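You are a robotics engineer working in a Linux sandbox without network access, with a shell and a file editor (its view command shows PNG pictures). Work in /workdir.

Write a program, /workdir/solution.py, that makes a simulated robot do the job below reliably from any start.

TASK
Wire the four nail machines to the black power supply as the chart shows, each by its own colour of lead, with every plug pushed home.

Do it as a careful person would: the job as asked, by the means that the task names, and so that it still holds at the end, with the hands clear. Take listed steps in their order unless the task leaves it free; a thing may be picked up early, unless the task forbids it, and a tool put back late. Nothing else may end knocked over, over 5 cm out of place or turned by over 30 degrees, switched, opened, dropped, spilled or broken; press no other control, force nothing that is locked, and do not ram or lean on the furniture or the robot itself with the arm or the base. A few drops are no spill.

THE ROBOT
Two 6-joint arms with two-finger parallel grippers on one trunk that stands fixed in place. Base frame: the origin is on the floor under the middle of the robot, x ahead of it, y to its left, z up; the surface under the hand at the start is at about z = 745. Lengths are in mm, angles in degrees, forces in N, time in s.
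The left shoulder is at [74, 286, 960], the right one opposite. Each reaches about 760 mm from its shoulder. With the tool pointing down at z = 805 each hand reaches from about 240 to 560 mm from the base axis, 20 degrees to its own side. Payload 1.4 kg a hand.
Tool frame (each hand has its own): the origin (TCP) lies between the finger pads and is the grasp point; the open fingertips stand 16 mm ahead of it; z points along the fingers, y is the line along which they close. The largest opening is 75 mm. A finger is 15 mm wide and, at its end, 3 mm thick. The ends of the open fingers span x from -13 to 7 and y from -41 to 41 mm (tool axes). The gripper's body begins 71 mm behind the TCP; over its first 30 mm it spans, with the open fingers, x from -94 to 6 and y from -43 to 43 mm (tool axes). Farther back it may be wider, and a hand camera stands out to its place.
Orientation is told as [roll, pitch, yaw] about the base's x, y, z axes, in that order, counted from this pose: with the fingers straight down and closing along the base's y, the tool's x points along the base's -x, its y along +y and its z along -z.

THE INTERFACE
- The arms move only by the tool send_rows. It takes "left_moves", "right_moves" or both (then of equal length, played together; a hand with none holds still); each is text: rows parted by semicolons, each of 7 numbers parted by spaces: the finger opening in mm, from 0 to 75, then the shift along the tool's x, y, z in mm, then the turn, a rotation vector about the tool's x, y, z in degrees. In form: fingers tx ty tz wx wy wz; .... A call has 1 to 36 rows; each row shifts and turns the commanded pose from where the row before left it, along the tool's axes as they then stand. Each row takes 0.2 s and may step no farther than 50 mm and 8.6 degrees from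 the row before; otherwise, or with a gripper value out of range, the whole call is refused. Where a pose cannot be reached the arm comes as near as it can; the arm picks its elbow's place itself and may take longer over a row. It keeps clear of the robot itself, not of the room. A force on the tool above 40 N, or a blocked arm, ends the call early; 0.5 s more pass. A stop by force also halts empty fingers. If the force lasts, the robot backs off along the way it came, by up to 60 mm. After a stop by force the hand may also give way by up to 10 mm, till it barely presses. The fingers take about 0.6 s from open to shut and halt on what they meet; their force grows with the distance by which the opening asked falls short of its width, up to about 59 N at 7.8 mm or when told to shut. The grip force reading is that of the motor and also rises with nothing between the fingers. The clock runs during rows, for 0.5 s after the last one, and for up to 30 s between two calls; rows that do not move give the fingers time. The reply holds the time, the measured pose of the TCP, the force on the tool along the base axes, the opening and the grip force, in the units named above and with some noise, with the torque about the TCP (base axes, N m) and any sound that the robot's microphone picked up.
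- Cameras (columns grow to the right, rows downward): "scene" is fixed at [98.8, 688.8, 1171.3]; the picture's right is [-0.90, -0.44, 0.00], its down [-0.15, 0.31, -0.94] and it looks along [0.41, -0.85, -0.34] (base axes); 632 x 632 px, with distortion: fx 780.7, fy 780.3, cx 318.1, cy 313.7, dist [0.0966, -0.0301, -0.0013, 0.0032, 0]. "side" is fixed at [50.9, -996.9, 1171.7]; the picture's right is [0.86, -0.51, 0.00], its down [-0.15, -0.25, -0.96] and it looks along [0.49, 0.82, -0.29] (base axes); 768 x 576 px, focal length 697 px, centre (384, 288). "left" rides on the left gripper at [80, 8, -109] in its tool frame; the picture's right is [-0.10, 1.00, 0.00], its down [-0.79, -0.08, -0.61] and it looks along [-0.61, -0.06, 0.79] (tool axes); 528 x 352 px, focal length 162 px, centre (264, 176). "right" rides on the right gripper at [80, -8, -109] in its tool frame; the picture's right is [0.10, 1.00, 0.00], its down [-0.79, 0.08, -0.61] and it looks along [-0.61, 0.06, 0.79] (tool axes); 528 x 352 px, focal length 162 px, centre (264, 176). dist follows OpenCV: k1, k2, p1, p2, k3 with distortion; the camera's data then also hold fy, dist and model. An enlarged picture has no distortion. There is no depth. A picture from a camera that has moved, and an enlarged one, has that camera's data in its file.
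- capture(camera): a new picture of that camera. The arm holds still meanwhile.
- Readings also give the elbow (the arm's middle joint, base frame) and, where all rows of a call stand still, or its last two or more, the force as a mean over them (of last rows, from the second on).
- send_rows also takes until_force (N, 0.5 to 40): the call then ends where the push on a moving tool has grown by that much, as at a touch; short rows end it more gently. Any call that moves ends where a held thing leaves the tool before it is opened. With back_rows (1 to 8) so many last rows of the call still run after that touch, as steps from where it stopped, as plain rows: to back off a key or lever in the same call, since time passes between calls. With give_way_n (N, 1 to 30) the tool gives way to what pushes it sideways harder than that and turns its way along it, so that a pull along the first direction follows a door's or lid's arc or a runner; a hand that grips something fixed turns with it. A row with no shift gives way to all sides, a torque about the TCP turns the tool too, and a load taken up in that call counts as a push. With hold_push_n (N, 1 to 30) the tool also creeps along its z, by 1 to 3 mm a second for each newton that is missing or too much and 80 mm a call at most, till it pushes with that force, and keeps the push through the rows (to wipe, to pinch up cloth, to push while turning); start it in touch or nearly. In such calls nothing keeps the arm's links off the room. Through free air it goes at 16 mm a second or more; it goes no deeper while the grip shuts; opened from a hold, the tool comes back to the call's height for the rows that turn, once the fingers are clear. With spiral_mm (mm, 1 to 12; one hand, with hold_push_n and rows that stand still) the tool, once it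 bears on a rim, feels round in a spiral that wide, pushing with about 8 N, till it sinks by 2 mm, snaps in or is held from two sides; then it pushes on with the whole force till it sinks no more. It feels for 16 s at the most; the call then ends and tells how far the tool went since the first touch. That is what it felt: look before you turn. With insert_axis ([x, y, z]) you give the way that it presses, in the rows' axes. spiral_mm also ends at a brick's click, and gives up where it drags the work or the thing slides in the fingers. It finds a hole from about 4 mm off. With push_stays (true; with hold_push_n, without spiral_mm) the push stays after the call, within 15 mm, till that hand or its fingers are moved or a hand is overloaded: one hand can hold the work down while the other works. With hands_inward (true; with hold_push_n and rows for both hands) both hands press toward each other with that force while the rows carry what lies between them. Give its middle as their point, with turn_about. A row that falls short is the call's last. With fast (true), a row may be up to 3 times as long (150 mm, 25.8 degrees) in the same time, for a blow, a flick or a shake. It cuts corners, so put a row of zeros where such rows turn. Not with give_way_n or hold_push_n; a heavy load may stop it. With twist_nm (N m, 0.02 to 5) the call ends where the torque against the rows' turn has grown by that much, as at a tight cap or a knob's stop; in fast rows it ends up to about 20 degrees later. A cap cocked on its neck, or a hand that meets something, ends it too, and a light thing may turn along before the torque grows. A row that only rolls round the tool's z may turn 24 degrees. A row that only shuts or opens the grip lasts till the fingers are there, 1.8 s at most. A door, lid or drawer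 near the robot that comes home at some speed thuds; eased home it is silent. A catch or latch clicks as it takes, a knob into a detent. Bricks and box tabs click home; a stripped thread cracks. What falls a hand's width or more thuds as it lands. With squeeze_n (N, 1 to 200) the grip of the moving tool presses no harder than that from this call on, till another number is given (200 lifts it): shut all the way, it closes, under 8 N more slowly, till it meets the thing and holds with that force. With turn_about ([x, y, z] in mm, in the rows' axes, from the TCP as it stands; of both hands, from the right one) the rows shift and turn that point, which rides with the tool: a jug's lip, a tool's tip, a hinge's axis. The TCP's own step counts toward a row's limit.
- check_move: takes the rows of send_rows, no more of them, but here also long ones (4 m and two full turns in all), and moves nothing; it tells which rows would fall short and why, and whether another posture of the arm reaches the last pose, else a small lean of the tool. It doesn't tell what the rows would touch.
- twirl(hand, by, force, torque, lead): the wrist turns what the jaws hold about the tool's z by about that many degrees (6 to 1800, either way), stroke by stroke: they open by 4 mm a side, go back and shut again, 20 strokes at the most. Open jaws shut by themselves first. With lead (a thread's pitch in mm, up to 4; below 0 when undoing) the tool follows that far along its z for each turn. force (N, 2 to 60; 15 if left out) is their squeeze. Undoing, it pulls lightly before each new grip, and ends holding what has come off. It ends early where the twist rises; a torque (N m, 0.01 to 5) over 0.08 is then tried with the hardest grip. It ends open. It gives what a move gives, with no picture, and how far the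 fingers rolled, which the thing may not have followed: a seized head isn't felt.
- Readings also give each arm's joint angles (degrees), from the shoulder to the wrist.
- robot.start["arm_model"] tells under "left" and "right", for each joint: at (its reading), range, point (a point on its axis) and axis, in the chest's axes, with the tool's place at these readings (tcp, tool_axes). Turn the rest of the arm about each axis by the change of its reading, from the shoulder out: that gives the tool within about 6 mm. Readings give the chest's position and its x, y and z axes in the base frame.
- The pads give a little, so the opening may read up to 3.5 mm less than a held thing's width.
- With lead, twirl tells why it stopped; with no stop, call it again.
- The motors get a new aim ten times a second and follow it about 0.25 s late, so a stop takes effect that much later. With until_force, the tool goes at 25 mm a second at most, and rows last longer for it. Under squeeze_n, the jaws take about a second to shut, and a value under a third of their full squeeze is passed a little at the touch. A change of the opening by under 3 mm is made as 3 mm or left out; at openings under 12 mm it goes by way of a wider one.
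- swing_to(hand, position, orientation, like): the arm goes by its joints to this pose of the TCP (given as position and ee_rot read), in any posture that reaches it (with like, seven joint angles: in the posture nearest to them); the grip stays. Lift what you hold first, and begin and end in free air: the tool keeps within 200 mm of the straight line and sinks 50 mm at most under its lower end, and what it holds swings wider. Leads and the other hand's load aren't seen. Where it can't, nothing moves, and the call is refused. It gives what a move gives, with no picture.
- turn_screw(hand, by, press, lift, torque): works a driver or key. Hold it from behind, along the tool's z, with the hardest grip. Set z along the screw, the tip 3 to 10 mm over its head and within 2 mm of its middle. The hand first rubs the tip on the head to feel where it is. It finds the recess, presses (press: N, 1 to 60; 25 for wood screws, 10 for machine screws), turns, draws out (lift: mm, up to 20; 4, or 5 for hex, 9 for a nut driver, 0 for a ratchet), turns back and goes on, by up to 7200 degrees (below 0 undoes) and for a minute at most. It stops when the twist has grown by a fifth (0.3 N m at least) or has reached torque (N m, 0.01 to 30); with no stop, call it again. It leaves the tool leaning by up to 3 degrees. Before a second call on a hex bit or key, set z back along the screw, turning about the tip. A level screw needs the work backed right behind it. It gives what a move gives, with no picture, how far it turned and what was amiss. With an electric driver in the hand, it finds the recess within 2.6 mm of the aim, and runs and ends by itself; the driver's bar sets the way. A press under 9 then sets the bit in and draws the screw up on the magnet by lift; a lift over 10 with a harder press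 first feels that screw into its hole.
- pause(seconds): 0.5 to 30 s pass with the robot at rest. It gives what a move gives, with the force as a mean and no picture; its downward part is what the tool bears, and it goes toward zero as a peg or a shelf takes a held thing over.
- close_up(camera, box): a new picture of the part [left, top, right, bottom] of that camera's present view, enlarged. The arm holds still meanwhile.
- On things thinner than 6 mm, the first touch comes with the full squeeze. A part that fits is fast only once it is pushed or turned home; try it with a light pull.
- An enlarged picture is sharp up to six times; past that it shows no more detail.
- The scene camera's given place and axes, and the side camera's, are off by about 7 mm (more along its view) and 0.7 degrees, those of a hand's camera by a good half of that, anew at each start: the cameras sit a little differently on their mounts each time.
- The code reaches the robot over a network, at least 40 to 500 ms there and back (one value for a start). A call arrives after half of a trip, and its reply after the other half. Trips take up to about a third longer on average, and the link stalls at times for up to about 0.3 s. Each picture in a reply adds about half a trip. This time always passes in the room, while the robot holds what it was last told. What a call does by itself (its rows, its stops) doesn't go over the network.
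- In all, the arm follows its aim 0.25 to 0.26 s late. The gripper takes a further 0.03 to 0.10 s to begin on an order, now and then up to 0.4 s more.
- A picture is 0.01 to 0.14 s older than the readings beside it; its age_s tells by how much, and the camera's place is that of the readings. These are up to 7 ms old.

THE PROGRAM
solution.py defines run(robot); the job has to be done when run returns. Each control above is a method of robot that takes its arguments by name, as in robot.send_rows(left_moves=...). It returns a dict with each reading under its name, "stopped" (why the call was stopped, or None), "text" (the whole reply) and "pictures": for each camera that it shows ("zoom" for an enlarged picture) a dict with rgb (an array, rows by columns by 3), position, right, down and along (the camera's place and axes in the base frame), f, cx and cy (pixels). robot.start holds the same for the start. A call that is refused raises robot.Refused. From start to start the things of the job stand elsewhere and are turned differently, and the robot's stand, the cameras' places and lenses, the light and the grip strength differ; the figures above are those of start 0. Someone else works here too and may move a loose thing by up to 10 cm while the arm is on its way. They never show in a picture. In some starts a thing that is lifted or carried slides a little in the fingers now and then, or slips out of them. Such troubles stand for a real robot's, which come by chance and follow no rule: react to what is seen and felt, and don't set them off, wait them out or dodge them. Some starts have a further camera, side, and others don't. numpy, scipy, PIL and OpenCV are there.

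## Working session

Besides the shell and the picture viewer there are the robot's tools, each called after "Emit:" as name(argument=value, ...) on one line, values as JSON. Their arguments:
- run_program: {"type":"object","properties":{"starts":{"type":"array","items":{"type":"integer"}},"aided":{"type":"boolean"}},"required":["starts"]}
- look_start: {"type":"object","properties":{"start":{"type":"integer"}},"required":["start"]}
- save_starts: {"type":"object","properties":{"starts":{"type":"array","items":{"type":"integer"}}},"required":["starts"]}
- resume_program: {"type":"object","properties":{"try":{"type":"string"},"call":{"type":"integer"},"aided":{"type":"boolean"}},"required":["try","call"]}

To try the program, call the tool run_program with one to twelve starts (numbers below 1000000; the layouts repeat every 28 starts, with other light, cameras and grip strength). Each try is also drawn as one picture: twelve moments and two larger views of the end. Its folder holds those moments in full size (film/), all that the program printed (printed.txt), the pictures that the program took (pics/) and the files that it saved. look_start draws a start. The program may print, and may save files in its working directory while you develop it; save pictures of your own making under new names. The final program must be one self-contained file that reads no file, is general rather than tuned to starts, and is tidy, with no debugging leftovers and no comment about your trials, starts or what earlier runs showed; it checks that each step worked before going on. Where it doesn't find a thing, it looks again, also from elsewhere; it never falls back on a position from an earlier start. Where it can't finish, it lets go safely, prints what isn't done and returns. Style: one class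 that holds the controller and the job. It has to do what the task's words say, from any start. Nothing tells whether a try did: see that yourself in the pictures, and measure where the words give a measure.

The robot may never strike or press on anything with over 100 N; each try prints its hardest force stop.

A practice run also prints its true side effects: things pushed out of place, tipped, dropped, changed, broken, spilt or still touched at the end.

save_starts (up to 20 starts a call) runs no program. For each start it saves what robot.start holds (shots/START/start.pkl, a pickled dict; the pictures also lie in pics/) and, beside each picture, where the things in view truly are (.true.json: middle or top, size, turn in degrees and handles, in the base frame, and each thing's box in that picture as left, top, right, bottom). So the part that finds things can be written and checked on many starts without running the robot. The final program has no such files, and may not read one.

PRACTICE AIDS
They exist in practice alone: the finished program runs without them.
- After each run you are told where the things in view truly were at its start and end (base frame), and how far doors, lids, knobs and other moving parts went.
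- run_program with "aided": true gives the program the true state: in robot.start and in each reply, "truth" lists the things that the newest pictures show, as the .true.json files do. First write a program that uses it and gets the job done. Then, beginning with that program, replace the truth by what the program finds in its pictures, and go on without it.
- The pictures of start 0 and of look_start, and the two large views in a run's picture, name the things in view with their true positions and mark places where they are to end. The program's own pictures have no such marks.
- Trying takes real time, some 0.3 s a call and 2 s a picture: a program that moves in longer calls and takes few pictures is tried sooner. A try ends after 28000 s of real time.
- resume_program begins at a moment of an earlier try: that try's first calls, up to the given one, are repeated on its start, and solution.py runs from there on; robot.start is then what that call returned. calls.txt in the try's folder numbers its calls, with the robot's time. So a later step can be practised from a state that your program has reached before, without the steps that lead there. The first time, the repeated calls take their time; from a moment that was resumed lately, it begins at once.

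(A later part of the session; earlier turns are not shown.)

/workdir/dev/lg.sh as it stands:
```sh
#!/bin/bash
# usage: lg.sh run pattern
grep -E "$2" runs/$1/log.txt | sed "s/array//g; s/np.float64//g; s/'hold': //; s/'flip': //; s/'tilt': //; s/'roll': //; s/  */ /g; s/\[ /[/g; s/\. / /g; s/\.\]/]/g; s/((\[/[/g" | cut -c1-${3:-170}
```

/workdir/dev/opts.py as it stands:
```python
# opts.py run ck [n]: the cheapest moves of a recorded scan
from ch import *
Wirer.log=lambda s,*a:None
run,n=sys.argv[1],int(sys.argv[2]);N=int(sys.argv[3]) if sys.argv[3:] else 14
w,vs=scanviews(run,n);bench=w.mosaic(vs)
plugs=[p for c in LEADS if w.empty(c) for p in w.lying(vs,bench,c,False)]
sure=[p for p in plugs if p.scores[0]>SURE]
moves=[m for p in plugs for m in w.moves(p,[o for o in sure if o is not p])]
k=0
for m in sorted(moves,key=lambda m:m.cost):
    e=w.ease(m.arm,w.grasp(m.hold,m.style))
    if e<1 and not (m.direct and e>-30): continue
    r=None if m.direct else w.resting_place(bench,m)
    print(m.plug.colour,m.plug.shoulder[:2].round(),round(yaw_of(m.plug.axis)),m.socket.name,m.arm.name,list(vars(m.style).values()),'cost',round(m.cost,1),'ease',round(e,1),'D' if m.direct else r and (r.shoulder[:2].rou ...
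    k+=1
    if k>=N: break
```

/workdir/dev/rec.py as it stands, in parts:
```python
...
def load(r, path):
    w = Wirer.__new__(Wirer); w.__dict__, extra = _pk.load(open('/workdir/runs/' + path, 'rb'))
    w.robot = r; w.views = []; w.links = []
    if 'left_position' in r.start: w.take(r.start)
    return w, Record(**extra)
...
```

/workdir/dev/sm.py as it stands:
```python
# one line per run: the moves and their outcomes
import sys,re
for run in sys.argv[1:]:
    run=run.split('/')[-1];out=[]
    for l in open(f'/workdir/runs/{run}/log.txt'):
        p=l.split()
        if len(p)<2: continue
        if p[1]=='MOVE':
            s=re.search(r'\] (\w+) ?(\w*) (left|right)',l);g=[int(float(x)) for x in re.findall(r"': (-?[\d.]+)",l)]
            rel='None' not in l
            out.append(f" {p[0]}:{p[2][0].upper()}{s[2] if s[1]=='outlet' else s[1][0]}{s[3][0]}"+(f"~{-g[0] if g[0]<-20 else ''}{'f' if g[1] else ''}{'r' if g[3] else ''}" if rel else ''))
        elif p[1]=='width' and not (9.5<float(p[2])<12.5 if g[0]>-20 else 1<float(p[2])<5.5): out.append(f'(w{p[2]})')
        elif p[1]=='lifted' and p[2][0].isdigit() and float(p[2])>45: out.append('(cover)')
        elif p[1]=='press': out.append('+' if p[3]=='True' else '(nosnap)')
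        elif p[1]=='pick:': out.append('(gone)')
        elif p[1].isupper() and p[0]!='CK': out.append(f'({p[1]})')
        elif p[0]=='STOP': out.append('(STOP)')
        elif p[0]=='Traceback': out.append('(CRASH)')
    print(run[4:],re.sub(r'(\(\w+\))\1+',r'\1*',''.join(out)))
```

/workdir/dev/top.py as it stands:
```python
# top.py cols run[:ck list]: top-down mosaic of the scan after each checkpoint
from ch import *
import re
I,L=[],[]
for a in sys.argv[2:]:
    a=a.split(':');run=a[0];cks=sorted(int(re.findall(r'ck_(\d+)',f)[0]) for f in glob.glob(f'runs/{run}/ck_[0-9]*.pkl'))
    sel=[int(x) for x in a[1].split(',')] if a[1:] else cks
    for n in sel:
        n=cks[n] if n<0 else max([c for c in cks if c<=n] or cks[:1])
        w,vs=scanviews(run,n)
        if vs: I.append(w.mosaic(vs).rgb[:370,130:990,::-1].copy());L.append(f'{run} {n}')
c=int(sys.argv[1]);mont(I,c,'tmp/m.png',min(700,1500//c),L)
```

Emit:
run_program(starts=[69,71,72,73,74,75,76,77,78,79,80,82], aided=true)

```text
start 69: the program ran to its end; ended at 1311 s after 894 calls; force stops 0; side effects: none; picture: runs/026_start69/film.png
truly, at the start (base frame, mm): red lead middle [361.0, -247.0, 747.0]; red plug middle [378.0, -77.0, 751.0], turned 168.0 degrees; red plug middle [421.0, -90.0, 751.0], turned -6.0 degrees; green lead middle [329.0, 281.0, 747.0]; green plug middle [301.0, 113.0, 751.0], turned 139.0 degrees; green plug middle [345.0, 112.0, 751.0], turned 177.0 degrees; yellow lead middle [418.0, 181.0, 747.0]; yellow plug middle [409.0, 19.0, 751.0], turned -6.0 degrees; yellow plug middle [454.0, 12.0, 751.0], turned 168.0 degrees; blue lead middle [325.0, -396.0, 748.0]; blue plug middle [306.0, -236.0, 751.0], turned 169.0 degrees; blue plug middle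 [355.0, -221.0, 751.0], turned 172.0 degrees; wax warmer middle [538.0, -250.0, 796.0], turned -88.0 degrees; brush cleaner middle [543.0, -400.0, 797.0], turned -88.0 degrees; dust fan middle [524.0, 140.0, 779.0], turned -88.0 degrees; power supply middle [656.0, -51.0, 779.0], turned -88.0 degrees
truly, at the end (base frame, mm): red lead middle [376.0, 56.0, 762.0]; red plug middle [459.0, 286.0, 779.0], turned -86.0 degrees; red plug middle [535.0, -118.0, 779.0], turned -15.0 degrees; green lead middle [347.0, -12.0, 756.0]; green plug middle [533.0, -76.0, 779.0], turned 103.0 degrees; green plug middle [464.0, 138.0, 779.0], turned -115.0 degrees; yellow lead middle [419.0, -144.0, 765.0]; yellow plug middle [532.0, -34.0, 779.0], turned 133.0 degrees; yellow plug middle [479.0, -253.0, 779.0], turned -87.0 degrees; blue lead middle [378.0, -190.0, 758.0]; blue plug middle [531.0, 8.0, 779.0], turned -85.0 degrees; blue plug middle [485.0, -402.0, 779.0], turned -53.0 degrees; brush cleaner middle [544.0, -400.0, 797.0], turned -88.0 degrees; gel polish bottle middle [363.0, -672.0, 780.0], turned -88.0 degrees; wax warmer middle [539.0, -250.0, 796.0], turned -88.0 degrees; gel polish bottle middle [428.0, -669.0, 780.0], turned -88.0 degrees

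start 71: the program ran to its end; ended at 1089 s after 740 calls; force stops 0; side effects: none; picture: runs/026_start71/film.png
truly, at the start (base frame, mm): red lead middle [366.0, -197.0, 747.0]; red plug middle [299.0, -40.0, 751.0], turned -168.0 degrees; red plug middle [342.0, -31.0, 751.0], turned 16.0 degrees; green lead middle [345.0, 203.0, 747.0]; green plug middle [256.0, 58.0, 751.0], turned -14.0 degrees; green plug middle [297.0, 40.0, 751.0], turned 154.0 degrees; yellow lead middle [282.0, 254.0, 749.0]; yellow plug middle [354.0, 99.0, 751.0], turned 27.0 degrees; yellow plug middle [382.0, 122.0, 751.0], turned -141.0 degrees; blue lead middle [354.0, -268.0, 749.0]; blue plug middle [366.0, -114.0, 751.0], turned -168.0 degrees; blue plug middle [409.0, -104.0, 751.0], turned 17.0 degrees; wax warmer middle [503.0, -215.0, 796.0], turned -88.0 degrees; dust fan middle [489.0, 175.0, 779.0], turned -88.0 degrees; brush cleaner middle [508.0, -365.0, 797.0], turned -88.0 degrees; nail drill middle [484.0, 325.0, 791.0], turned -88.0 degrees
truly, at the end (base frame, mm): red lead middle [337.0, 91.0, 759.0]; red plug middle [422.0, 323.0, 779.0], turned -101.0 degrees; red plug middle [500.0, -84.0, 778.0], turned -20.0 degrees; green lead middle [308.0, 39.0, 757.0]; green plug middle [498.0, -42.0, 779.0], turned -113.0 degrees; green plug middle [429.0, 173.0, 779.0], turned -105.0 degrees; yellow lead middle [315.0, -85.0, 756.0]; yellow plug middle [444.0, -216.0, 779.0], turned 94.0 degrees; yellow plug middle [496.0, 0.0, 779.0], turned -89.0 degrees; blue lead middle [374.0, -159.0, 759.0]; blue plug middle [448.0, -366.0, 779.0], turned 54.0 degrees; blue plug middle [494.0, 41.0, 779.0], turned 87.0 degrees; nail drill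 middle [482.0, 325.0, 791.0], turned -88.0 degrees; gel polish bottle middle [327.0, -636.0, 780.0], turned -88.0 degrees; brush cleaner middle [508.0, -365.0, 797.0], turned -88.0 degrees; gel polish bottle middle [392.0, -634.0, 780.0], turned -88.0 degrees

start 72: the program ran to its end; ended at 950 s after 760 calls; force stops 0; side effects: none; picture: runs/026_start72/film.png
truly, at the start (base frame, mm): red lead middle [431.0, -312.0, 747.0]; red plug middle [353.0, -161.0, 751.0], turned -160.0 degrees; red plug middle [395.0, -145.0, 751.0], turned 33.0 degrees; green lead middle [378.0, 121.0, 749.0]; green plug middle [288.0, -25.0, 751.0], turned 154.0 degrees; green plug middle [332.0, -42.0, 751.0], turned 160.0 degrees; yellow lead middle [416.0, 152.0, 749.0]; yellow plug middle [409.0, -19.0, 751.0], turned 177.0 degrees; yellow plug middle [456.0, -11.0, 751.0], turned -178.0 degrees; blue lead middle [352.0, -411.0, 747.0]; blue plug middle [314.0, -245.0, 751.0], turned 179.0 degrees; blue plug middle [359.0, -241.0, 751.0], turned 15.0 degrees; wax warmer middle [538.0, -321.0, 796.0], turned -88.0 degrees; dust fan middle [524.0, 69.0, 779.0], turned -88.0 degrees; nail drill middle [519.0, 219.0, 791.0], turned -88.0 degrees; brush cleaner middle [543.0, -471.0, 797.0], turned -88.0 degrees
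truly, at the end (base frame, mm): red lead middle [370.0, -8.0, 758.0]; red plug middle [459.0, 217.0, 779.0], turned -87.0 degrees; red plug middle [535.0, -190.0, 779.0], turned -50.0 degrees; green lead middle [345.0, -75.0, 756.0]; green plug middle [533.0, -148.0, 779.0], turned 96.0 degrees; green plug middle [466.0, 67.0, 779.0], turned -93.0 degrees; yellow lead middle [377.0, -169.0, 756.0]; yellow plug middle [532.0, -106.0, 779.0], turned 100.0 degrees; yellow plug middle [479.0, -323.0, 779.0], turned -91.0 degrees; blue lead middle [378.0, -265.0, 759.0]; blue plug middle [530.0, -64.0, 779.0], turned -87.0 degrees; blue plug middle [485.0, -473.0, 779.0], turned -82.0 degrees; brush cleaner middle [544.0, -471.0, 797.0], turned -88.0 degrees; wax warmer middle [538.0, -321.0, 796.0], turned -88.0 degrees; nail drill middle [520.0, 219.0, 791.0], turned -88.0 degrees; gel polish bottle middle [363.0, -742.0, 780.0], turned -88.0 degrees

start 73: the program ran to its end; ended at 973 s after 722 calls; force stops 0; side effects: none; picture: runs/026_start73/film.png
truly, at the start (base frame, mm): red lead middle [419.0, -260.0, 747.0]; red plug middle [380.0, -95.0, 751.0], turned -177.0 degrees; red plug middle [424.0, -90.0, 751.0], turned 10.0 degrees; green lead middle [259.0, 297.0, 746.0]; green plug middle [299.0, 131.0, 751.0], turned -159.0 degrees; green plug middle [338.0, 148.0, 751.0], turned -162.0 degrees; yellow lead middle [383.0, 156.0, 747.0]; yellow plug middle [321.0, -2.0, 751.0], turned -9.0 degrees; yellow plug middle [365.0, -13.0, 751.0], turned 158.0 degrees; blue lead middle [260.0, -287.0, 731.0]; blue plug middle [291.0, -121.0, 751.0], turned -25.0 degrees; blue plug middle [333.0, -140.0, 751.0], turned -24.0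 degrees; wax warmer middle [538.0, -250.0, 796.0], turned -88.0 degrees; dust fan middle [524.0, 140.0, 779.0], turned -88.0 degrees; brush cleaner middle [543.0, -400.0, 797.0], turned -88.0 degrees; nail drill middle [519.0, 290.0, 791.0], turned -88.0 degrees
truly, at the end (base frame, mm): red lead middle [370.0, 65.0, 758.0]; red plug middle [461.0, 287.0, 779.0], turned -84.0 degrees; red plug middle [534.0, -118.0, 779.0], turned -56.0 degrees; green lead middle [343.0, 9.0, 755.0]; green plug middle [533.0, -76.0, 779.0], turned -101.0 degrees; green plug middle [465.0, 138.0, 779.0], turned -94.0 degrees; yellow lead middle [350.0, -113.0, 758.0]; yellow plug middle [479.0, -252.0, 779.0], turned -91.0 degrees; yellow plug middle [531.0, -34.0, 779.0], turned 107.0 degrees; blue lead middle [380.0, -195.0, 759.0]; blue plug middle [530.0, 7.0, 779.0], turned -87.0 degrees; blue plug middle [485.0, -402.0, 779.0], turned -88.0 degrees; brush cleaner middle [544.0, -400.0, 797.0], turned -88.0 degrees; gel polish bottle middle [363.0, -671.0, 780.0], turned -88.0 degrees; nail drill middle [520.0, 290.0, 791.0], turned -88.0 degrees; gel polish bottle middle [428.0, -669.0, 780.0], turned -88.0 degrees

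start 74: the program ran to its end; ended at 1051 s after 741 calls; force stops 0; side effects: none; picture: runs/026_start74/film.png
truly, at the start (base frame, mm): red lead middle [336.0, -174.0, 749.0]; red plug middle [369.0, -9.0, 751.0], turned 160.0 degrees; red plug middle [411.0, -24.0, 751.0], turned -18.0 degrees; green lead middle [366.0, 259.0, 749.0]; green plug middle [316.0, 127.0, 751.0], turned -172.0 degrees; green plug middle [351.0, 69.0, 751.0], turned 165.0 degrees; yellow lead middle [399.0, 314.0, 748.0]; yellow plug middle [386.0, 144.0, 752.0], turned -38.0 degrees; yellow plug middle [430.0, 148.0, 751.0], turned 14.0 degrees; blue lead middle [394.0, -363.0, 747.0]; blue plug middle [310.0, -215.0, 751.0], turned -164.0 degrees; blue plug middle [352.0, -198.0, 751.0], turned 26.0 degrees; wax warmer middle [538.0, -180.0, 796.0], turned -88.0 degrees; brush cleaner middle [543.0, -329.0, 797.0], turned -88.0 degrees; dust fan middle [524.0, 210.0, 779.0], turned -88.0 degrees; power supply middle [656.0, 20.0, 779.0], turned -88.0 degrees
truly, at the end (base frame, mm): red lead middle [390.0, 109.0, 764.0]; red plug middle [460.0, 358.0, 779.0], turned -86.0 degrees; red plug middle [535.0, -49.0, 779.0], turned -74.0 degrees; green lead middle [371.0, 80.0, 761.0]; green plug middle [533.0, -7.0, 779.0], turned 97.0 degrees; green plug middle [466.0, 208.0, 779.0], turned -142.0 degrees; yellow lead middle [395.0, 15.0, 757.0]; yellow plug middle [480.0, -181.0, 779.0], turned 92.0 degrees; yellow plug middle [531.0, 35.0, 779.0], turned -129.0 degrees; blue lead middle [379.0, -127.0, 755.0]; blue plug middle [530.0, 77.0, 779.0], turned -78.0 degrees; blue plug middle [483.0, -331.0, 779.0], turned -88.0 degrees; gel polish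 bottle middle [363.0, -601.0, 780.0], turned -88.0 degrees; nail drill middle [520.0, 360.0, 791.0], turned -88.0 degrees; gel polish bottle middle [428.0, -599.0, 780.0], turned -88.0 degrees; gel polish bottle middle [365.0, -666.0, 780.0], turned -88.0 degrees

start 75: the program ran to its end; ended at 1327 s after 891 calls; force stops 0; side effects: none; picture: runs/026_start75/film.png
truly, at the start (base frame, mm): red lead middle [434.0, -234.0, 774.0]; red plug middle [361.0, -101.0, 751.0], turned -149.0 degrees; red plug middle [395.0, -72.0, 751.0], turned 41.0 degrees; green lead middle [215.0, 220.0, 738.0]; green plug middle [288.0, 67.0, 751.0], turned -144.0 degrees; green plug middle [324.0, 93.0, 751.0], turned -145.0 degrees; yellow lead middle [369.0, 313.0, 747.0]; yellow plug middle [369.0, 144.0, 751.0], turned 12.0 degrees; yellow plug middle [413.0, 149.0, 751.0], turned 180.0 degrees; blue lead middle [348.0, -186.0, 747.0]; blue plug middle [278.0, -31.0, 751.0], turned -168.0 degrees; blue plug middle [321.0, -18.0, 751.0], turned 21.0 degrees; wax warmer middle [503.0, -144.0, 796.0], turned -88.0 degrees; dust fan middle [489.0, 246.0, 779.0], turned -88.0 degrees; brush cleaner middle [508.0, -294.0, 797.0], turned -88.0 degrees; nail drill middle [484.0, 395.0, 791.0], turned -88.0 degrees
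truly, at the end (base frame, mm): red lead middle [369.0, 128.0, 768.0]; red plug middle [424.0, 392.0, 779.0], turned 95.0 degrees; red plug middle [500.0, -14.0, 779.0], turned 92.0 degrees; green lead middle [312.0, 90.0, 755.0]; green plug middle [498.0, 28.0, 779.0], turned -94.0 degrees; green plug middle [426.0, 243.0, 779.0], turned -88.0 degrees; yellow lead middle [343.0, 3.0, 758.0]; yellow plug middle [496.0, 70.0, 779.0], turned 110.0 degrees; yellow plug middle [444.0, -145.0, 779.0], turned 91.0 degrees; blue lead middle [366.0, -44.0, 763.0]; blue plug middle [494.0, 112.0, 779.0], turned -74.0 degrees; blue plug middle [443.0, -283.0, 779.0], turned -112.0 degrees; gel polish bottle middle [327.0, -566.0, 780.0], turned -88.0 degrees; gel polish bottle middle [392.0, -563.0, 780.0], turned -88.0 degrees; nail drill middle [483.0, 395.0, 791.0], turned -88.0 degrees; gel polish bottle middle [330.0, -631.0, 780.0], turned -88.0 degrees

start 76: the program ran to its end; ended at 1259 s after 983 calls; force stops 0; side effects: none; picture: runs/026_start76/film.png
truly, at the start (base frame, mm): red lead middle [407.0, -270.0, 747.0]; red plug middle [403.0, -108.0, 751.0], turned -172.0 degrees; red plug middle [447.0, -102.0, 751.0], turned 10.0 degrees; green lead middle [248.0, 133.0, 747.0]; green plug middle [269.0, -36.0, 751.0], turned 178.0 degrees; green plug middle [312.0, -24.0, 751.0], turned -165.0 degrees; yellow lead middle [388.0, 231.0, 747.0]; yellow plug middle [363.0, 75.0, 751.0], turned -18.0 degrees; yellow plug middle [405.0, 59.0, 751.0], turned 155.0 degrees; blue lead middle [263.0, -317.0, 747.0]; blue plug middle [273.0, -147.0, 751.0], turned 165.0 degrees; blue plug middle [317.0, -155.0, 751.0], turned -5.0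 degrees; wax warmer middle [503.0, -215.0, 796.0], turned -88.0 degrees; dust fan middle [489.0, 175.0, 779.0], turned -88.0 degrees; brush cleaner middle [508.0, -365.0, 797.0], turned -88.0 degrees; nail drill middle [484.0, 325.0, 791.0], turned -88.0 degrees
truly, at the end (base frame, mm): red lead middle [378.0, 97.0, 768.0]; red plug middle [499.0, -82.0, 779.0], turned 83.0 degrees; red plug middle [422.0, 322.0, 780.0], turned -87.0 degrees; green lead middle [309.0, 40.0, 755.0]; green plug middle [498.0, -40.0, 779.0], turned -95.0 degrees; green plug middle [430.0, 173.0, 779.0], turned -150.0 degrees; yellow lead middle [346.0, -58.0, 768.0]; yellow plug middle [444.0, -216.0, 779.0], turned -88.0 degrees; yellow plug middle [496.0, 2.0, 779.0], turned 102.0 degrees; blue lead middle [354.0, -124.0, 761.0]; blue plug middle [495.0, 44.0, 779.0], turned -87.0 degrees; blue plug middle [447.0, -366.0, 779.0], turned -64.0 degrees; nail drill middle [482.0, 325.0, 791.0], turned -88.0 degrees; gel polish bottle middle [327.0, -636.0, 780.0], turned -88.0 degrees; gel polish bottle middle [392.0, -634.0, 780.0], turned -88.0 degrees; brush cleaner middle [507.0, -364.0, 797.0], turned -88.0 degrees

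start 77: the program ran to its end; ended at 919 s after 736 calls; force stops 0; side effects: none; picture: runs/026_start77/film.png
truly, at the start (base frame, mm): red lead middle [358.0, -250.0, 747.0]; red plug middle [371.0, -80.0, 751.0], turned 165.0 degrees; red plug middle [415.0, -89.0, 751.0], turned -15.0 degrees; green lead middle [315.0, 246.0, 748.0]; green plug middle [332.0, 77.0, 751.0], turned 16.0 degrees; green plug middle [370.0, 87.0, 751.0], turned -161.0 degrees; yellow lead middle [390.0, 155.0, 748.0]; yellow plug middle [439.0, -7.0, 751.0], turned -157.0 degrees; yellow plug middle [480.0, 10.0, 751.0], turned 130.0 degrees; blue lead middle [476.0, -338.0, 747.0]; blue plug middle [413.0, -181.0, 751.0], turned -173.0 degrees; blue plug middle [453.0, -170.0, 751.0], turned 26.0 degrees; wax warmer middle [573.0, -286.0, 796.0], turned -88.0 degrees; dust fan middle [560.0, 104.0, 779.0], turned -88.0 degrees; brush cleaner middle [579.0, -436.0, 797.0], turned -88.0 degrees; nail drill middle [555.0, 254.0, 791.0], turned -88.0 degrees
truly, at the end (base frame, mm): red lead middle [406.0, 33.0, 758.0]; red plug middle [495.0, 252.0, 779.0], turned -103.0 degrees; red plug middle [570.0, -155.0, 779.0], turned -43.0 degrees; green lead middle [380.0, -25.0, 757.0]; green plug middle [569.0, -113.0, 779.0], turned -77.0 degrees; green plug middle [500.0, 102.0, 779.0], turned -95.0 degrees; yellow lead middle [452.0, -79.0, 764.0]; yellow plug middle [515.0, -287.0, 779.0], turned -96.0 degrees; yellow plug middle [567.0, -71.0, 779.0], turned 94.0 degrees; blue lead middle [459.0, -261.0, 759.0]; blue plug middle [565.0, -29.0, 779.0], turned -79.0 degrees; blue plug middle [520.0, -437.0, 779.0], turned -109.0 degrees; brush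 cleaner middle [580.0, -435.0, 797.0], turned -88.0 degrees; gel polish bottle middle [398.0, -707.0, 780.0], turned -88.0 degrees; wax warmer middle [574.0, -285.0, 796.0], turned -88.0 degrees; nail drill middle [554.0, 254.0, 791.0], turned -88.0 degrees

start 78: the program ran to its end; ended at 994 s after 709 calls; force stops 0; side effects: none; picture: runs/026_start78/film.png
truly, at the start (base frame, mm): red lead middle [387.0, -230.0, 747.0]; red plug middle [334.0, -69.0, 751.0], turned -172.0 degrees; red plug middle [378.0, -60.0, 751.0], turned 15.0 degrees; green lead middle [251.0, 255.0, 748.0]; green plug middle [264.0, 83.0, 751.0], turned -168.0 degrees; green plug middle [306.0, 97.0, 751.0], turned -164.0 degrees; yellow lead middle [324.0, 239.0, 748.0]; yellow plug middle [363.0, 81.0, 751.0], turned 11.0 degrees; yellow plug middle [409.0, 84.0, 751.0], turned 28.0 degrees; blue lead middle [213.0, -302.0, 717.0]; blue plug middle [252.0, -144.0, 752.0], turned -29.0 degrees; blue plug middle [293.0, -166.0, 751.0], turned -29.0 degrees; wax warmer middle [503.0, -215.0, 796.0], turned -88.0 degrees; dust fan middle [489.0, 175.0, 779.0], turned -88.0 degrees; brush cleaner middle [508.0, -365.0, 797.0], turned -88.0 degrees; nail drill middle [484.0, 325.0, 791.0], turned -88.0 degrees
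truly, at the end (base frame, mm): red lead middle [335.0, 93.0, 758.0]; red plug middle [422.0, 322.0, 779.0], turned -95.0 degrees; red plug middle [499.0, -82.0, 779.0], turned 42.0 degrees; green lead middle [340.0, 11.0, 759.0]; green plug middle [498.0, -40.0, 779.0], turned -103.0 degrees; green plug middle [429.0, 173.0, 779.0], turned -95.0 degrees; yellow lead middle [365.0, -22.0, 758.0]; yellow plug middle [444.0, -216.0, 779.0], turned 91.0 degrees; yellow plug middle [496.0, 2.0, 779.0], turned -90.0 degrees; blue lead middle [343.0, -157.0, 759.0]; blue plug middle [495.0, 44.0, 779.0], turned -85.0 degrees; blue plug middle [448.0, -366.0, 779.0], turned -89.0 degrees; brush cleaner middle [508.0, -365.0, 797.0], turned -88.0 degrees; gel polish bottle middle [327.0, -636.0, 780.0], turned -88.0 degrees; nail drill middle [482.0, 325.0, 791.0], turned -88.0 degrees; gel polish bottle middle [392.0, -634.0, 780.0], turned -88.0 degrees

start 79: the program ran to its end; ended at 1278 s after 819 calls; force stops 0; side effects: none; picture: runs/026_start79/film.png
truly, at the start (base frame, mm): red lead middle [364.0, -230.0, 748.0]; red plug middle [339.0, -59.0, 751.0], turned 170.0 degrees; red plug middle [383.0, -65.0, 751.0], turned -6.0 degrees; green lead middle [340.0, 186.0, 748.0]; green plug middle [270.0, 33.0, 751.0], turned -13.0 degrees; green plug middle [311.0, 16.0, 751.0], turned 163.0 degrees; yellow lead middle [276.0, 220.0, 748.0]; yellow plug middle [342.0, 67.0, 752.0], turned 17.0 degrees; yellow plug middle [383.0, 84.0, 752.0], turned -21.0 degrees; blue lead middle [338.0, -292.0, 747.0]; blue plug middle [278.0, -133.0, 751.0], turned -173.0 degrees; blue plug middle [322.0, -123.0, 751.0], turned 18.0 degrees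; dust fan middle [489.0, 175.0, 779.0], turned -88.0 degrees; wax warmer middle [503.0, -215.0, 796.0], turned -88.0 degrees; nail drill middle [484.0, 325.0, 791.0], turned -88.0 degrees; brush cleaner middle [508.0, -365.0, 797.0], turned -88.0 degrees
truly, at the end (base frame, mm): red lead middle [368.0, 71.0, 764.0]; red plug middle [424.0, 322.0, 779.0], turned 90.0 degrees; red plug middle [499.0, -82.0, 779.0], turned -65.0 degrees; green lead middle [335.0, 26.0, 758.0]; green plug middle [497.0, -39.0, 779.0], turned -106.0 degrees; green plug middle [427.0, 178.0, 778.0], turned -98.0 degrees; yellow lead middle [348.0, -71.0, 761.0]; yellow plug middle [444.0, -216.0, 779.0], turned 91.0 degrees; yellow plug middle [496.0, 2.0, 779.0], turned -88.0 degrees; blue lead middle [367.0, -114.0, 759.0]; blue plug middle [495.0, 45.0, 779.0], turned -88.0 degrees; blue plug middle [448.0, -366.0, 779.0], turned -5.0 degrees; nail drill middle [484.0, 325.0, 791.0], turned -88.0 degrees; gel polish bottle middle [327.0, -636.0, 780.0], turned -88.0 degrees; brush cleaner middle [508.0, -365.0, 797.0], turned -88.0 degrees; gel polish bottle middle [392.0, -634.0, 780.0], turned -88.0 degrees

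start 80: the program ran to its end; ended at 1600 s after 1071 calls; force stops 0; side effects: none; picture: runs/026_start80/film.png
truly, at the start (base frame, mm): red lead middle [383.0, -220.0, 747.0]; red plug middle [332.0, -65.0, 751.0], turned -157.0 degrees; red plug middle [373.0, -48.0, 751.0], turned 25.0 degrees; green lead middle [247.0, 175.0, 747.0]; green plug middle [288.0, 10.0, 751.0], turned -159.0 degrees; green plug middle [330.0, 27.0, 751.0], turned -160.0 degrees; yellow lead middle [395.0, 253.0, 747.0]; yellow plug middle [373.0, 84.0, 751.0], turned 5.0 degrees; yellow plug middle [417.0, 84.0, 751.0], turned 172.0 degrees; blue lead middle [314.0, -304.0, 747.0]; blue plug middle [274.0, -139.0, 751.0], turned 180.0 degrees; blue plug middle [319.0, -134.0, 751.0], turned 16.0 degrees; dust fan middle [489.0, 175.0, 779.0], turned -88.0 degrees; wax warmer middle [503.0, -215.0, 796.0], turned -88.0 degrees; nail drill middle [484.0, 325.0, 791.0], turned -88.0 degrees; power supply middle [621.0, -15.0, 779.0], turned -88.0 degrees
truly, at the end (base frame, mm): red lead middle [333.0, 105.0, 759.0]; red plug middle [424.0, 323.0, 779.0], turned -91.0 degrees; red plug middle [499.0, -83.0, 779.0], turned -73.0 degrees; green lead middle [307.0, 38.0, 755.0]; green plug middle [497.0, -41.0, 779.0], turned -91.0 degrees; green plug middle [430.0, 173.0, 779.0], turned -119.0 degrees; yellow lead middle [330.0, -86.0, 757.0]; yellow plug middle [496.0, 1.0, 779.0], turned 126.0 degrees; yellow plug middle [444.0, -217.0, 779.0], turned 91.0 degrees; blue lead middle [266.0, -431.0, 671.0]; blue plug middle [223.0, -440.0, 400.0], turned -88.0 degrees; blue plug middle [432.0, -355.0, 779.0], turned -104.0 degrees; brush cleaner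 middle [491.0, -365.0, 797.0], turned -101.0 degrees; gel polish bottle middle [327.0, -636.0, 780.0], turned -88.0 degrees; nail drill middle [483.0, 325.0, 791.0], turned -88.0 degrees; gel polish bottle middle [392.0, -634.0, 780.0], turned -88.0 degrees
Not done: the blue lead is not home in the outlet 1.

start 82: the program ran to its end; ended at 1463 s after 843 calls; force stops 0; side effects: none; picture: runs/026_start82/film.png
truly, at the start (base frame, mm): red lead middle [323.0, -286.0, 747.0]; red plug middle [362.0, -116.0, 751.0], turned 153.0 degrees; red plug middle [400.0, -140.0, 751.0], turned -15.0 degrees; green lead middle [368.0, 161.0, 747.0]; green plug middle [345.0, 13.0, 751.0], turned -2.0 degrees; green plug middle [383.0, -9.0, 751.0], turned 149.0 degrees; yellow lead middle [422.0, 207.0, 747.0]; yellow plug middle [421.0, 37.0, 751.0], turned 12.0 degrees; yellow plug middle [465.0, 43.0, 751.0], turned 176.0 degrees; blue lead middle [267.0, -376.0, 738.0]; blue plug middle [298.0, -209.0, 751.0], turned -17.0 degrees; blue plug middle [342.0, -227.0, 751.0], turned -22.0 degrees; wax warmer middle [538.0, -250.0, 796.0], turned -88.0 degrees; dust fan middle [524.0, 140.0, 779.0], turned -88.0 degrees; nail drill middle [519.0, 290.0, 791.0], turned -88.0 degrees; brush cleaner middle [543.0, -400.0, 797.0], turned -88.0 degrees
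truly, at the end (base frame, mm): red lead middle [380.0, 47.0, 758.0]; red plug middle [460.0, 288.0, 779.0], turned -86.0 degrees; red plug middle [533.0, -117.0, 778.0], turned -46.0 degrees; green lead middle [358.0, 8.0, 756.0]; green plug middle [466.0, 138.0, 779.0], turned -100.0 degrees; green plug middle [533.0, -75.0, 779.0], turned 95.0 degrees; yellow lead middle [388.0, -96.0, 759.0]; yellow plug middle [532.0, -33.0, 779.0], turned -131.0 degrees; yellow plug middle [479.0, -252.0, 779.0], turned -92.0 degrees; blue lead middle [379.0, -190.0, 759.0]; blue plug middle [531.0, 9.0, 779.0], turned -87.0 degrees; blue plug middle [484.0, -402.0, 779.0], turned -88.0 degrees; gel polish bottle middle [363.0, -671.0, 780.0], turned -88.0 degrees; brush cleaner middle [544.0, -400.0, 797.0], turned -88.0 degrees; nail drill middle [520.0, 290.0, 791.0], turned -88.0 degrees; gel polish bottle middle [428.0, -669.0, 780.0], turned -88.0 degrees
```

```bash
cd /workdir && export OMP_NUM_THREADS=1 OPENBLAS_NUM_THREADS=1; cp -r src tmp/src_026; python3 dev/sm.py runs/026_* | cut -c1-230; dev/lg.sh 026_start80 "MOVE|STRAIN|^CK|seen blue" 100 | awk '/^CK/{ck=$2;next}{print ck": "$0}' | head -24 | cut -c1-110
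```

```text
start69  93:Gdl+ 143:R4r+ 194:Bbr+ 250:G3l+ 307:Y2l~(gone) 321:Rnr~(w18.5) 350:Y2l+ 404:Ywl~65r(cover)* 467:Ywr~f 527:B1r+ 588:Rnr~120 650:Rnl~ 695:Rnl+ 749:Ywr~100 817:Ywr+
start71  90:Gdl+ 147:Bbr~ 194:Bbr+ 253:R4r+ 311:B1r+ 371:Y2r~65 426:Y2l+ 481:G3l+ 536:Ywl+ 600:Rnr~ 649:Rnl+
start72  90:Gdl+ 149:Bbr+ 202:R4r+ 255:Y2l~(cover)* 314:Y2l+ 375:G3l+ 442:Ywl~65 499:Ywr+ 554:Rnr~ 606:Rnl+ 669:B1r+
start73  90:R4r(nosnap)+ 163:Bbr+ 232:Y2l+ 288:Gdl+ 342:G3l+ 405:Rnr~ 450:Rnl+ 517:B1r+ 577:Ywl~50(cover)* 641:Ywr+
start74  93:Gdl+ 149:R4r+ 206:Y2l+ 260:Bbr~80 315:Bbr+ 369:B1r+ 442:Ywl+ 512:Rnl~ 566:Rnl+ 617:G3l~ 664:G3l+
start75  90:Bbr+ 156:Gdl+ 209:R4r~r 250:R4r+ 304:G3l~(cover)* 361:G3l+ 417:Y2l~ 464:Y2l+ 521:B1r+ 587:Ywl+ 664:Rnr~120 736:Rnr~(SHORT)* 791:Rnl+(NOTAGAIN)
start76  90:Gdl+ 145:Bbr+ 207:G3l~ 255:G3l+ 310:Y2l~r 361:B1r+ 425:Y2l~ 469:Y2l+ 526:Ywl~50(cover)* 588:Ywl+ 647:R4r+ 700:Rnr~r(w0.0) 738:Rnr~50 794:Rnl~65 849:Rnr~50 900:Rnl+
start77  90:Bbr+ 168:Gdl+ 220:B1r+ 281:R4r+ 335:Rnr~ 381:Rnl+ 455:Y2l+ 516:Ywr+ 575:G3l~50 633:G3r+(NOTAGAIN)
start78  90:R4r+ 142:Gdl+ 193:Bbr+ 257:G3l+ 313:Rnr~ 358:Rnl+ 420:Ywl+ 481:Y2l~ 531:Y2l+ 585:B1r~r 636:B1l+
start79  90:Gdl+ 152:R4r+ 200:G3l+ 257:Bbr+ 317:Rnr~ 360:B1r+ 419:Rnl+ 491:Ywl(w19.0) 521:Ywl(cover) 561:Ywl~65(cover) 606:Y2l~65(cover)* 671:Ywl+ 742:Y2r+
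start80  90:Bbr+ 151:Gdl+ 206:R4r~ 250:R4r+ 304:G3l+ 364:Y2l~(cover) 422:Y2l+ 483:Ywl~ 536:Ywl~50 589:Ywr+ 645:Rnr~ 693:Rnl+ 761:B1r~120f 813:B1r~(gone) 835:B1r~(gone) 857:B1r~r(gone) 879:B1r~95f 937:B1r~95 991:B1r~95f
start82  90:Bbr+ 146:Gdl~(cover)* 203:Gdl+ 256:R4r+ 308:G3l+ 369:Y2l+ 425:Ywl~r(SHORT)* 483:Ywl~50 536:Ywr+ 594:B1r~65 644:B1r+ 706:Rnr~80 766:Rnl+
81: 90 seen blue 312.0 -120.0 96 0.96 13:0.0 50:0.0 65:0.0 80:0.0 100:0.0 120:0.0 145:0.0
81: 90 seen blue 269.0 -124.0 96 0.82 13:0.0 50:0.0 65:0.0 80:0.0 100:0.0 120:0.0 145:0.0
81: 90 MOVE blue [312 -120 3] brush cleaner right {-13.0, 0, 35.0, 0, 'haul': False} -1.6 None
142: 151 seen blue 272.0 -132.0 64 0.93 13:0.0 50:0.0 65:0.0 80:0.0 100:0.0 120:0.0 145:0.0
142: 151 MOVE green [332 13 3] dust fan left {-13.0, 0, 35.0, 0, 'haul': False} -0.5 None
197: 206 seen blue 271.0 -133.0 64 0.95 13:0.0 50:0.0 65:0.0 80:0.0 100:0.0 120:0.0 145:0.0
197: 206 MOVE red [364 -36 5] outlet 4 right {-13.0, 0, 5, 0, 'haul': False} 2.2 [418., -36., 6]), 76)
241: 250 seen blue 272.0 -131.0 64 0.83 13:0.0 50:0.0 65:0.0 80:0.0 100:0.0 120:0.0 145:0.0
241: 250 MOVE red [414 -39 5] outlet 4 right {-13.0, 0, 35.0, 0, 'haul': False} -3.2 None
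295: 304 seen blue 271.0 -133.0 64 0.96 13:0.0 50:0.0 65:0.0 80:0.0 100:0.0 120:0.0 145:0.0
295: 304 MOVE green [288 -2 3] outlet 3 left {-13.0, 0, 35.0, 0, 'haul': False} 2.4 None
355: 364 seen blue 271.0 -133.0 63 0.96 13:0.0 50:0.0 65:0.0 80:0.0 100:0.0 120:0.0 145:0.0
355: 364 MOVE yellow [415 70 5] outlet 2 left {-13.0, 0, 5, 0, 'haul': False} 6.4 [370., 30., 6]), -44)
413: 422 seen blue 271.0 -133.0 64 0.93 13:0.0 50:0.0 65:0.0 80:0.0 100:0.0 120:0.0 145:0.0
413: 422 MOVE yellow [374 68 5] outlet 2 left {-13.0, 0, 35.0, 0, 'haul': False} 2.5 None
474: 483 seen blue 272.0 -131.0 64 0.83 13:0.0 50:0.0 65:0.0 80:0.0 100:0.0 120:0.0 145:0.0
474: 483 MOVE yellow [337 -39 4] wax warmer left {-13.0, 0, 5, 0, 'haul': False} 8.8 [409., -64., 6]), 61
527: 536 seen blue 271.0 -133.0 64 0.87 13:0.0 50:0.0 65:0.0 80:0.0 100:0.0 120:0.0 145:0.0
527: 536 MOVE yellow [435 -114 5] wax warmer left {-50, 0, 25, 0, 'haul': False} 6.3 [413., 28., 6]), 1)
580: 589 seen blue 271.0 -133.0 64 1.0 13:0.0 50:0.0 65:0.0 80:0.0 100:0.0 120:0.0 145:0.0
580: 589 MOVE yellow [406 48 5] wax warmer right {-13.0, 0, 35.0, 0, 'haul': False} 3.1 None
636: 645 seen blue 271.0 -132.0 64 0.95 13:0.0 50:0.0 65:0.0 80:0.0 100:0.0 120:0.0 145:0.0
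636: 645 MOVE red [323 -45 3] nail drill right {-13.0, 0, 35.0, 0, 'haul': False} 6.5 [413., 28., 6]), 1)
684: 693 seen blue 249.0 -125.0 71 0.67 13:0.4 50:0.3 65:0.6 80:0.7 100:0.7 120:0.0 145:0.0
```

```bash
cd /workdir && export OMP_NUM_THREADS=1 OPENBLAS_NUM_THREADS=1 && python3 - <<'EOF'
import pickle
st,calls=pickle.load(open('runs/026_start80/rec.pkl','rb'))
last=None;n=0
for i,(nm,k,c) in enumerate(calls):
    t=[[round(x) for x in t['centre']] for t in c.get('truth',[]) if t['name'] in('blue plug',)]
    if len(t)==2 and (last is None or max(abs(a-b) for p,q in zip(t,last) for a,b in zip(p,q))>12):
        print(i+1,t,[round(x) for x in c.get('right_position',[])]);last=t;n+=1
        if n>26:break
EOF
```

```text
1 [[274, -139, 751], [319, -134, 751]] [253, -99, 1014]
107 [[274, -139, 751], [319, -149, 756]] [320, -150, 768]
108 [[274, -139, 751], [317, -152, 780]] [318, -153, 792]
110 [[274, -139, 751], [322, -152, 807]] [322, -152, 820]
112 [[274, -139, 751], [326, -166, 808]] [326, -167, 821]
113 [[274, -139, 751], [337, -195, 809]] [337, -197, 821]
114 [[274, -140, 751], [349, -224, 809]] [349, -227, 822]
115 [[274, -141, 751], [359, -252, 808]] [358, -255, 821]
116 [[273, -147, 751], [370, -283, 810]] [369, -286, 822]
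117 [[270, -145, 752], [380, -313, 808]] [377, -316, 820]
118 [[269, -145, 752], [392, -343, 807]] [389, -346, 820]
119 [[268, -145, 752], [405, -372, 809]] [401, -374, 821]
120 [[268, -145, 751], [407, -373, 792]] [403, -375, 804]
121 [[268, -145, 751], [407, -373, 772]] [403, -375, 784]
126 [[269, -145, 751], [425, -370, 779]] [422, -370, 791]
135 [[269, -145, 751], [438, -367, 780]] [434, -368, 793]
678 [[256, -139, 752], [448, -366, 780]] [391, 34, 767]
710 [[235, -143, 752], [448, -366, 779]] [269, -423, 976]
716 [[221, -128, 752], [448, -366, 779]] [269, -423, 976]
717 [[194, -138, 541], [448, -366, 779]] [270, -423, 976]
718 [[170, -139, 436], [448, -366, 779]] [269, -423, 976]
719 [[172, -167, 406], [448, -366, 779]] [270, -423, 976]
720 [[181, -224, 375], [448, -366, 779]] [270, -423, 976]
721 [[200, -336, 347], [448, -366, 779]] [270, -423, 976]
722 [[210, -401, 346], [448, -366, 779]] [270, -423, 976]
723 [[224, -486, 366], [448, -366, 779]] [270, -423, 976]
724 [[227, -510, 375], [448, -366, 779]] [269, -423, 976]
```

```bash
cd /workdir && export OMP_NUM_THREADS=1 OPENBLAS_NUM_THREADS=1 && python3 dev/top.py 2 026_start80:81,295,636,684,761,835; python3 dev/opts.py 026_start80 295 40 | grep -E "blue" | head -4 | cut -c1-170;  python3 dev/opts.py 026_start80 636 40 | grep -E "blue" | head -4 | cut -c1-170
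```

```text
blue [ 271. -132.] 64 outlet 1 right [-13.0, 0, 35.0, 0, False] cost 8.9 ease 14.1 D
blue [ 271. -132.] 64 outlet 1 right [-13.0, 0, 5, 0, False] cost 10.9 ease 38.6 (array([401., -82.]), 31, np.float64(2.0))
blue [ 271. -132.] 64 outlet 1 right [-13.0, 0, 25, 0, False] cost 10.9 ease 22.7 (array([401., -82.]), 31, np.float64(2.0))
blue [ 271. -132.] 64 outlet 1 right [-13.0, 0, 8, 18, False] cost 11.5 ease 43.4 (array([401., -82.]), 31, np.float64(2.0))
```

View /workdir/tmp/m.png

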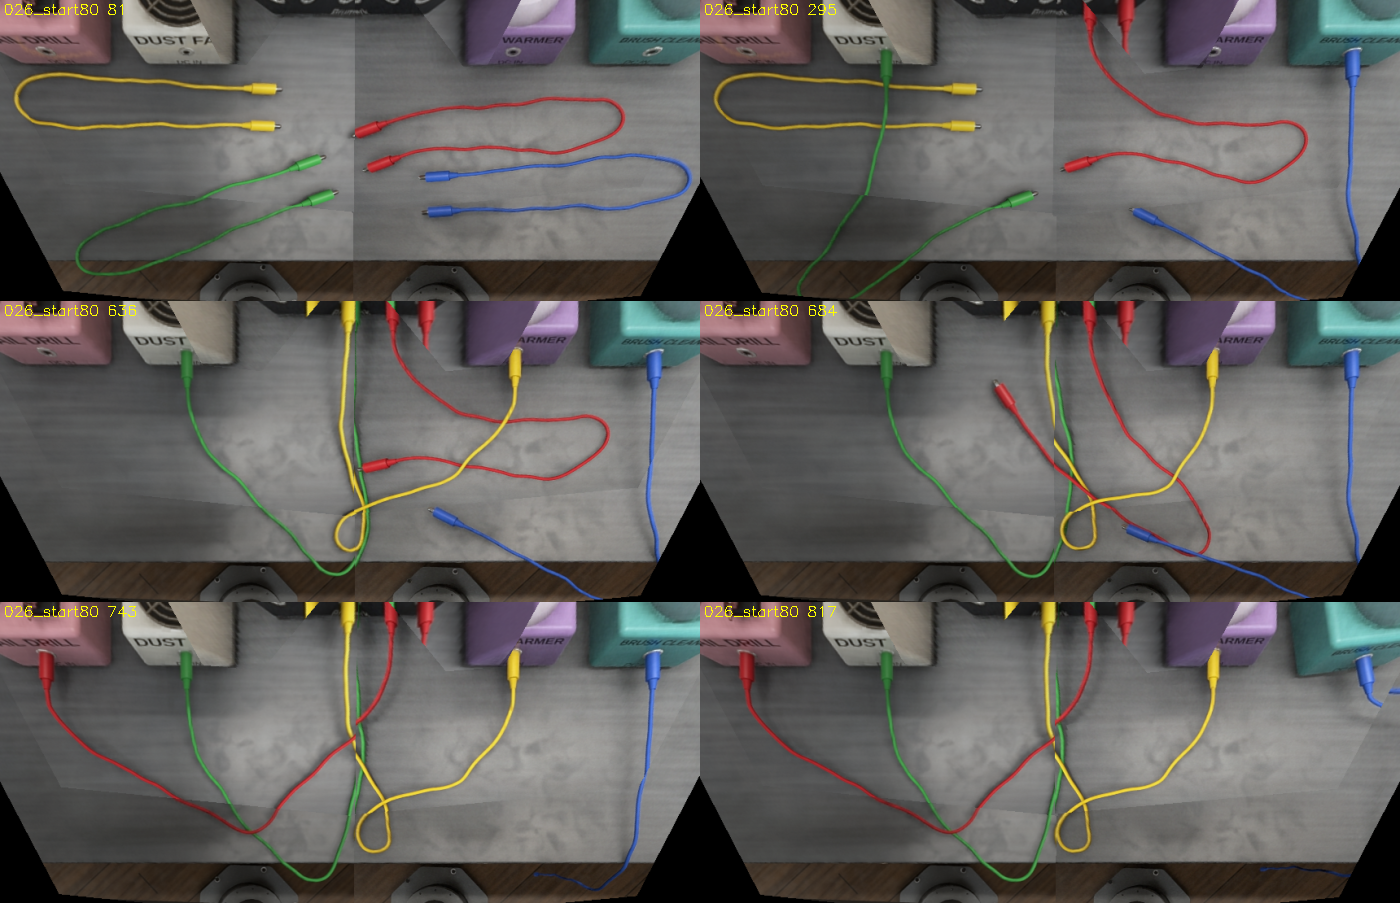

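```bash
cd /workdir && export OMP_NUM_THREADS=1 OPENBLAS_NUM_THREADS=1 && cat > dev/hang.py <<'EOF'
import pickle,sys
for a in sys.argv[1:]:
    run,col,lo,hi=a.split(':')
    st,calls=pickle.load(open(f'runs/{run}/rec.pkl','rb'))
    last=0;out=[]
    for i,(nm,k,c) in enumerate(calls):
        if not int(lo)<=i<int(hi): continue
        t=[t['centre'][2] for t in c.get('truth',[]) if t['name']==col+' plug']
        w=min(c.get('right_gripper_width',9),c.get('left_gripper_width',9))
        if t and min(t)<770 and abs(min(t)-last)>14: last=min(t);out.append(f"{i+1}{'h' if w<5 else ''}:{last-745:.0f}")
    print(run,' '.join(out))
EOF
python3 dev/hang.py 026_start80:blue:740:1100 025_start49:blue:730:1100 025_start60:red:540:740 025_start55:green:700:1100 025_start56:blue:700:1200 024_start56:yellow:630:900 | cut -c1-900
```

```text
026_start80 741:-398 779h:-379 781h:-356 784h:-327 785h:-307 786h:-287 792:-332 897h:-308 899h:-286 902h:-265 903h:-250 905h:-220 906h:-203 907h:-186 908h:-167 915:-184 916:-342 959h:-326 970:-342 1011h:-322 1013h:-301 1016h:-281 1017h:-264 1018h:-249 1019h:-234 1021h:-207 1029:-189 1030:-342
025_start49 731:-392 768h:-365 770h:-342 773h:-321 774h:-302 775h:-278 781:-306 783:-344 822h:-312 824h:-287 827h:-265 828h:-246 829h:-226 838:-345 877h:-316 879h:-292 882h:-264 884h:-241 886h:-211 889h:-196 895:-350 935h:-317 937h:-293 940h:-266 941h:-240 942h:-207 944h:-192 950:-335 991h:-313 998:-332 1034h:-309 1036h:-285 1038h:-268 1040h:-246 1042h:-221 1044h:-194 1052:-336 1088h:-318 1090h:-293 1094h:-273 1096h:-258 1098h:-239 1100h:-221
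025_start60 541:-333 641h:-306 646h:-278 647h:-249 648h:-223 657:-293 695h:-277 696h:-260 698h:-234 702h:-214 704h:-189 706h:-165 707h:-149 718:-59 720:-122 722:-150
025_start55 701:-345 760:-324 803:-308 806:-289 808:-269 811:-252 839:-233 884h:-217 887h:-190 888h:-172 889h:-155 898:-172 934h:-152 936h:-120 939h:-89 940h:-67 941h:-41 949:-82 951:-194 990h:-164 992h:-148 993h:-131 994h:-116 996h:-100 1001:-137 1044h:-118 1054:-140 1093h:-118 1098h:-98
025_start56 701:-395 796h:-380 799h:-342 803h:-322 805h:-297 806h:-282 807h:-263 808h:-248 816:-383 853h:-367 856h:-332 860h:-316 862h:-296 864h:-272 872:-343 913h:-310 918h:-294 927:-318 1018:-343 1043:-328 1045:-387 1075:-307 1128h:-273 1141:-305 1180h:-288 1181h:-272 1183h:-250 1187h:-231 1189h:-213 1192h:-231 1199:-265 1200:-296
024_start56 631:-224 723h:-203 724h:-187 726h:-159 730h:-142 732h:-122 733h:-106 734h:-85 737h:-109 778:-124 896h:-97 897h:-78 898h:-62 899h:-42
```

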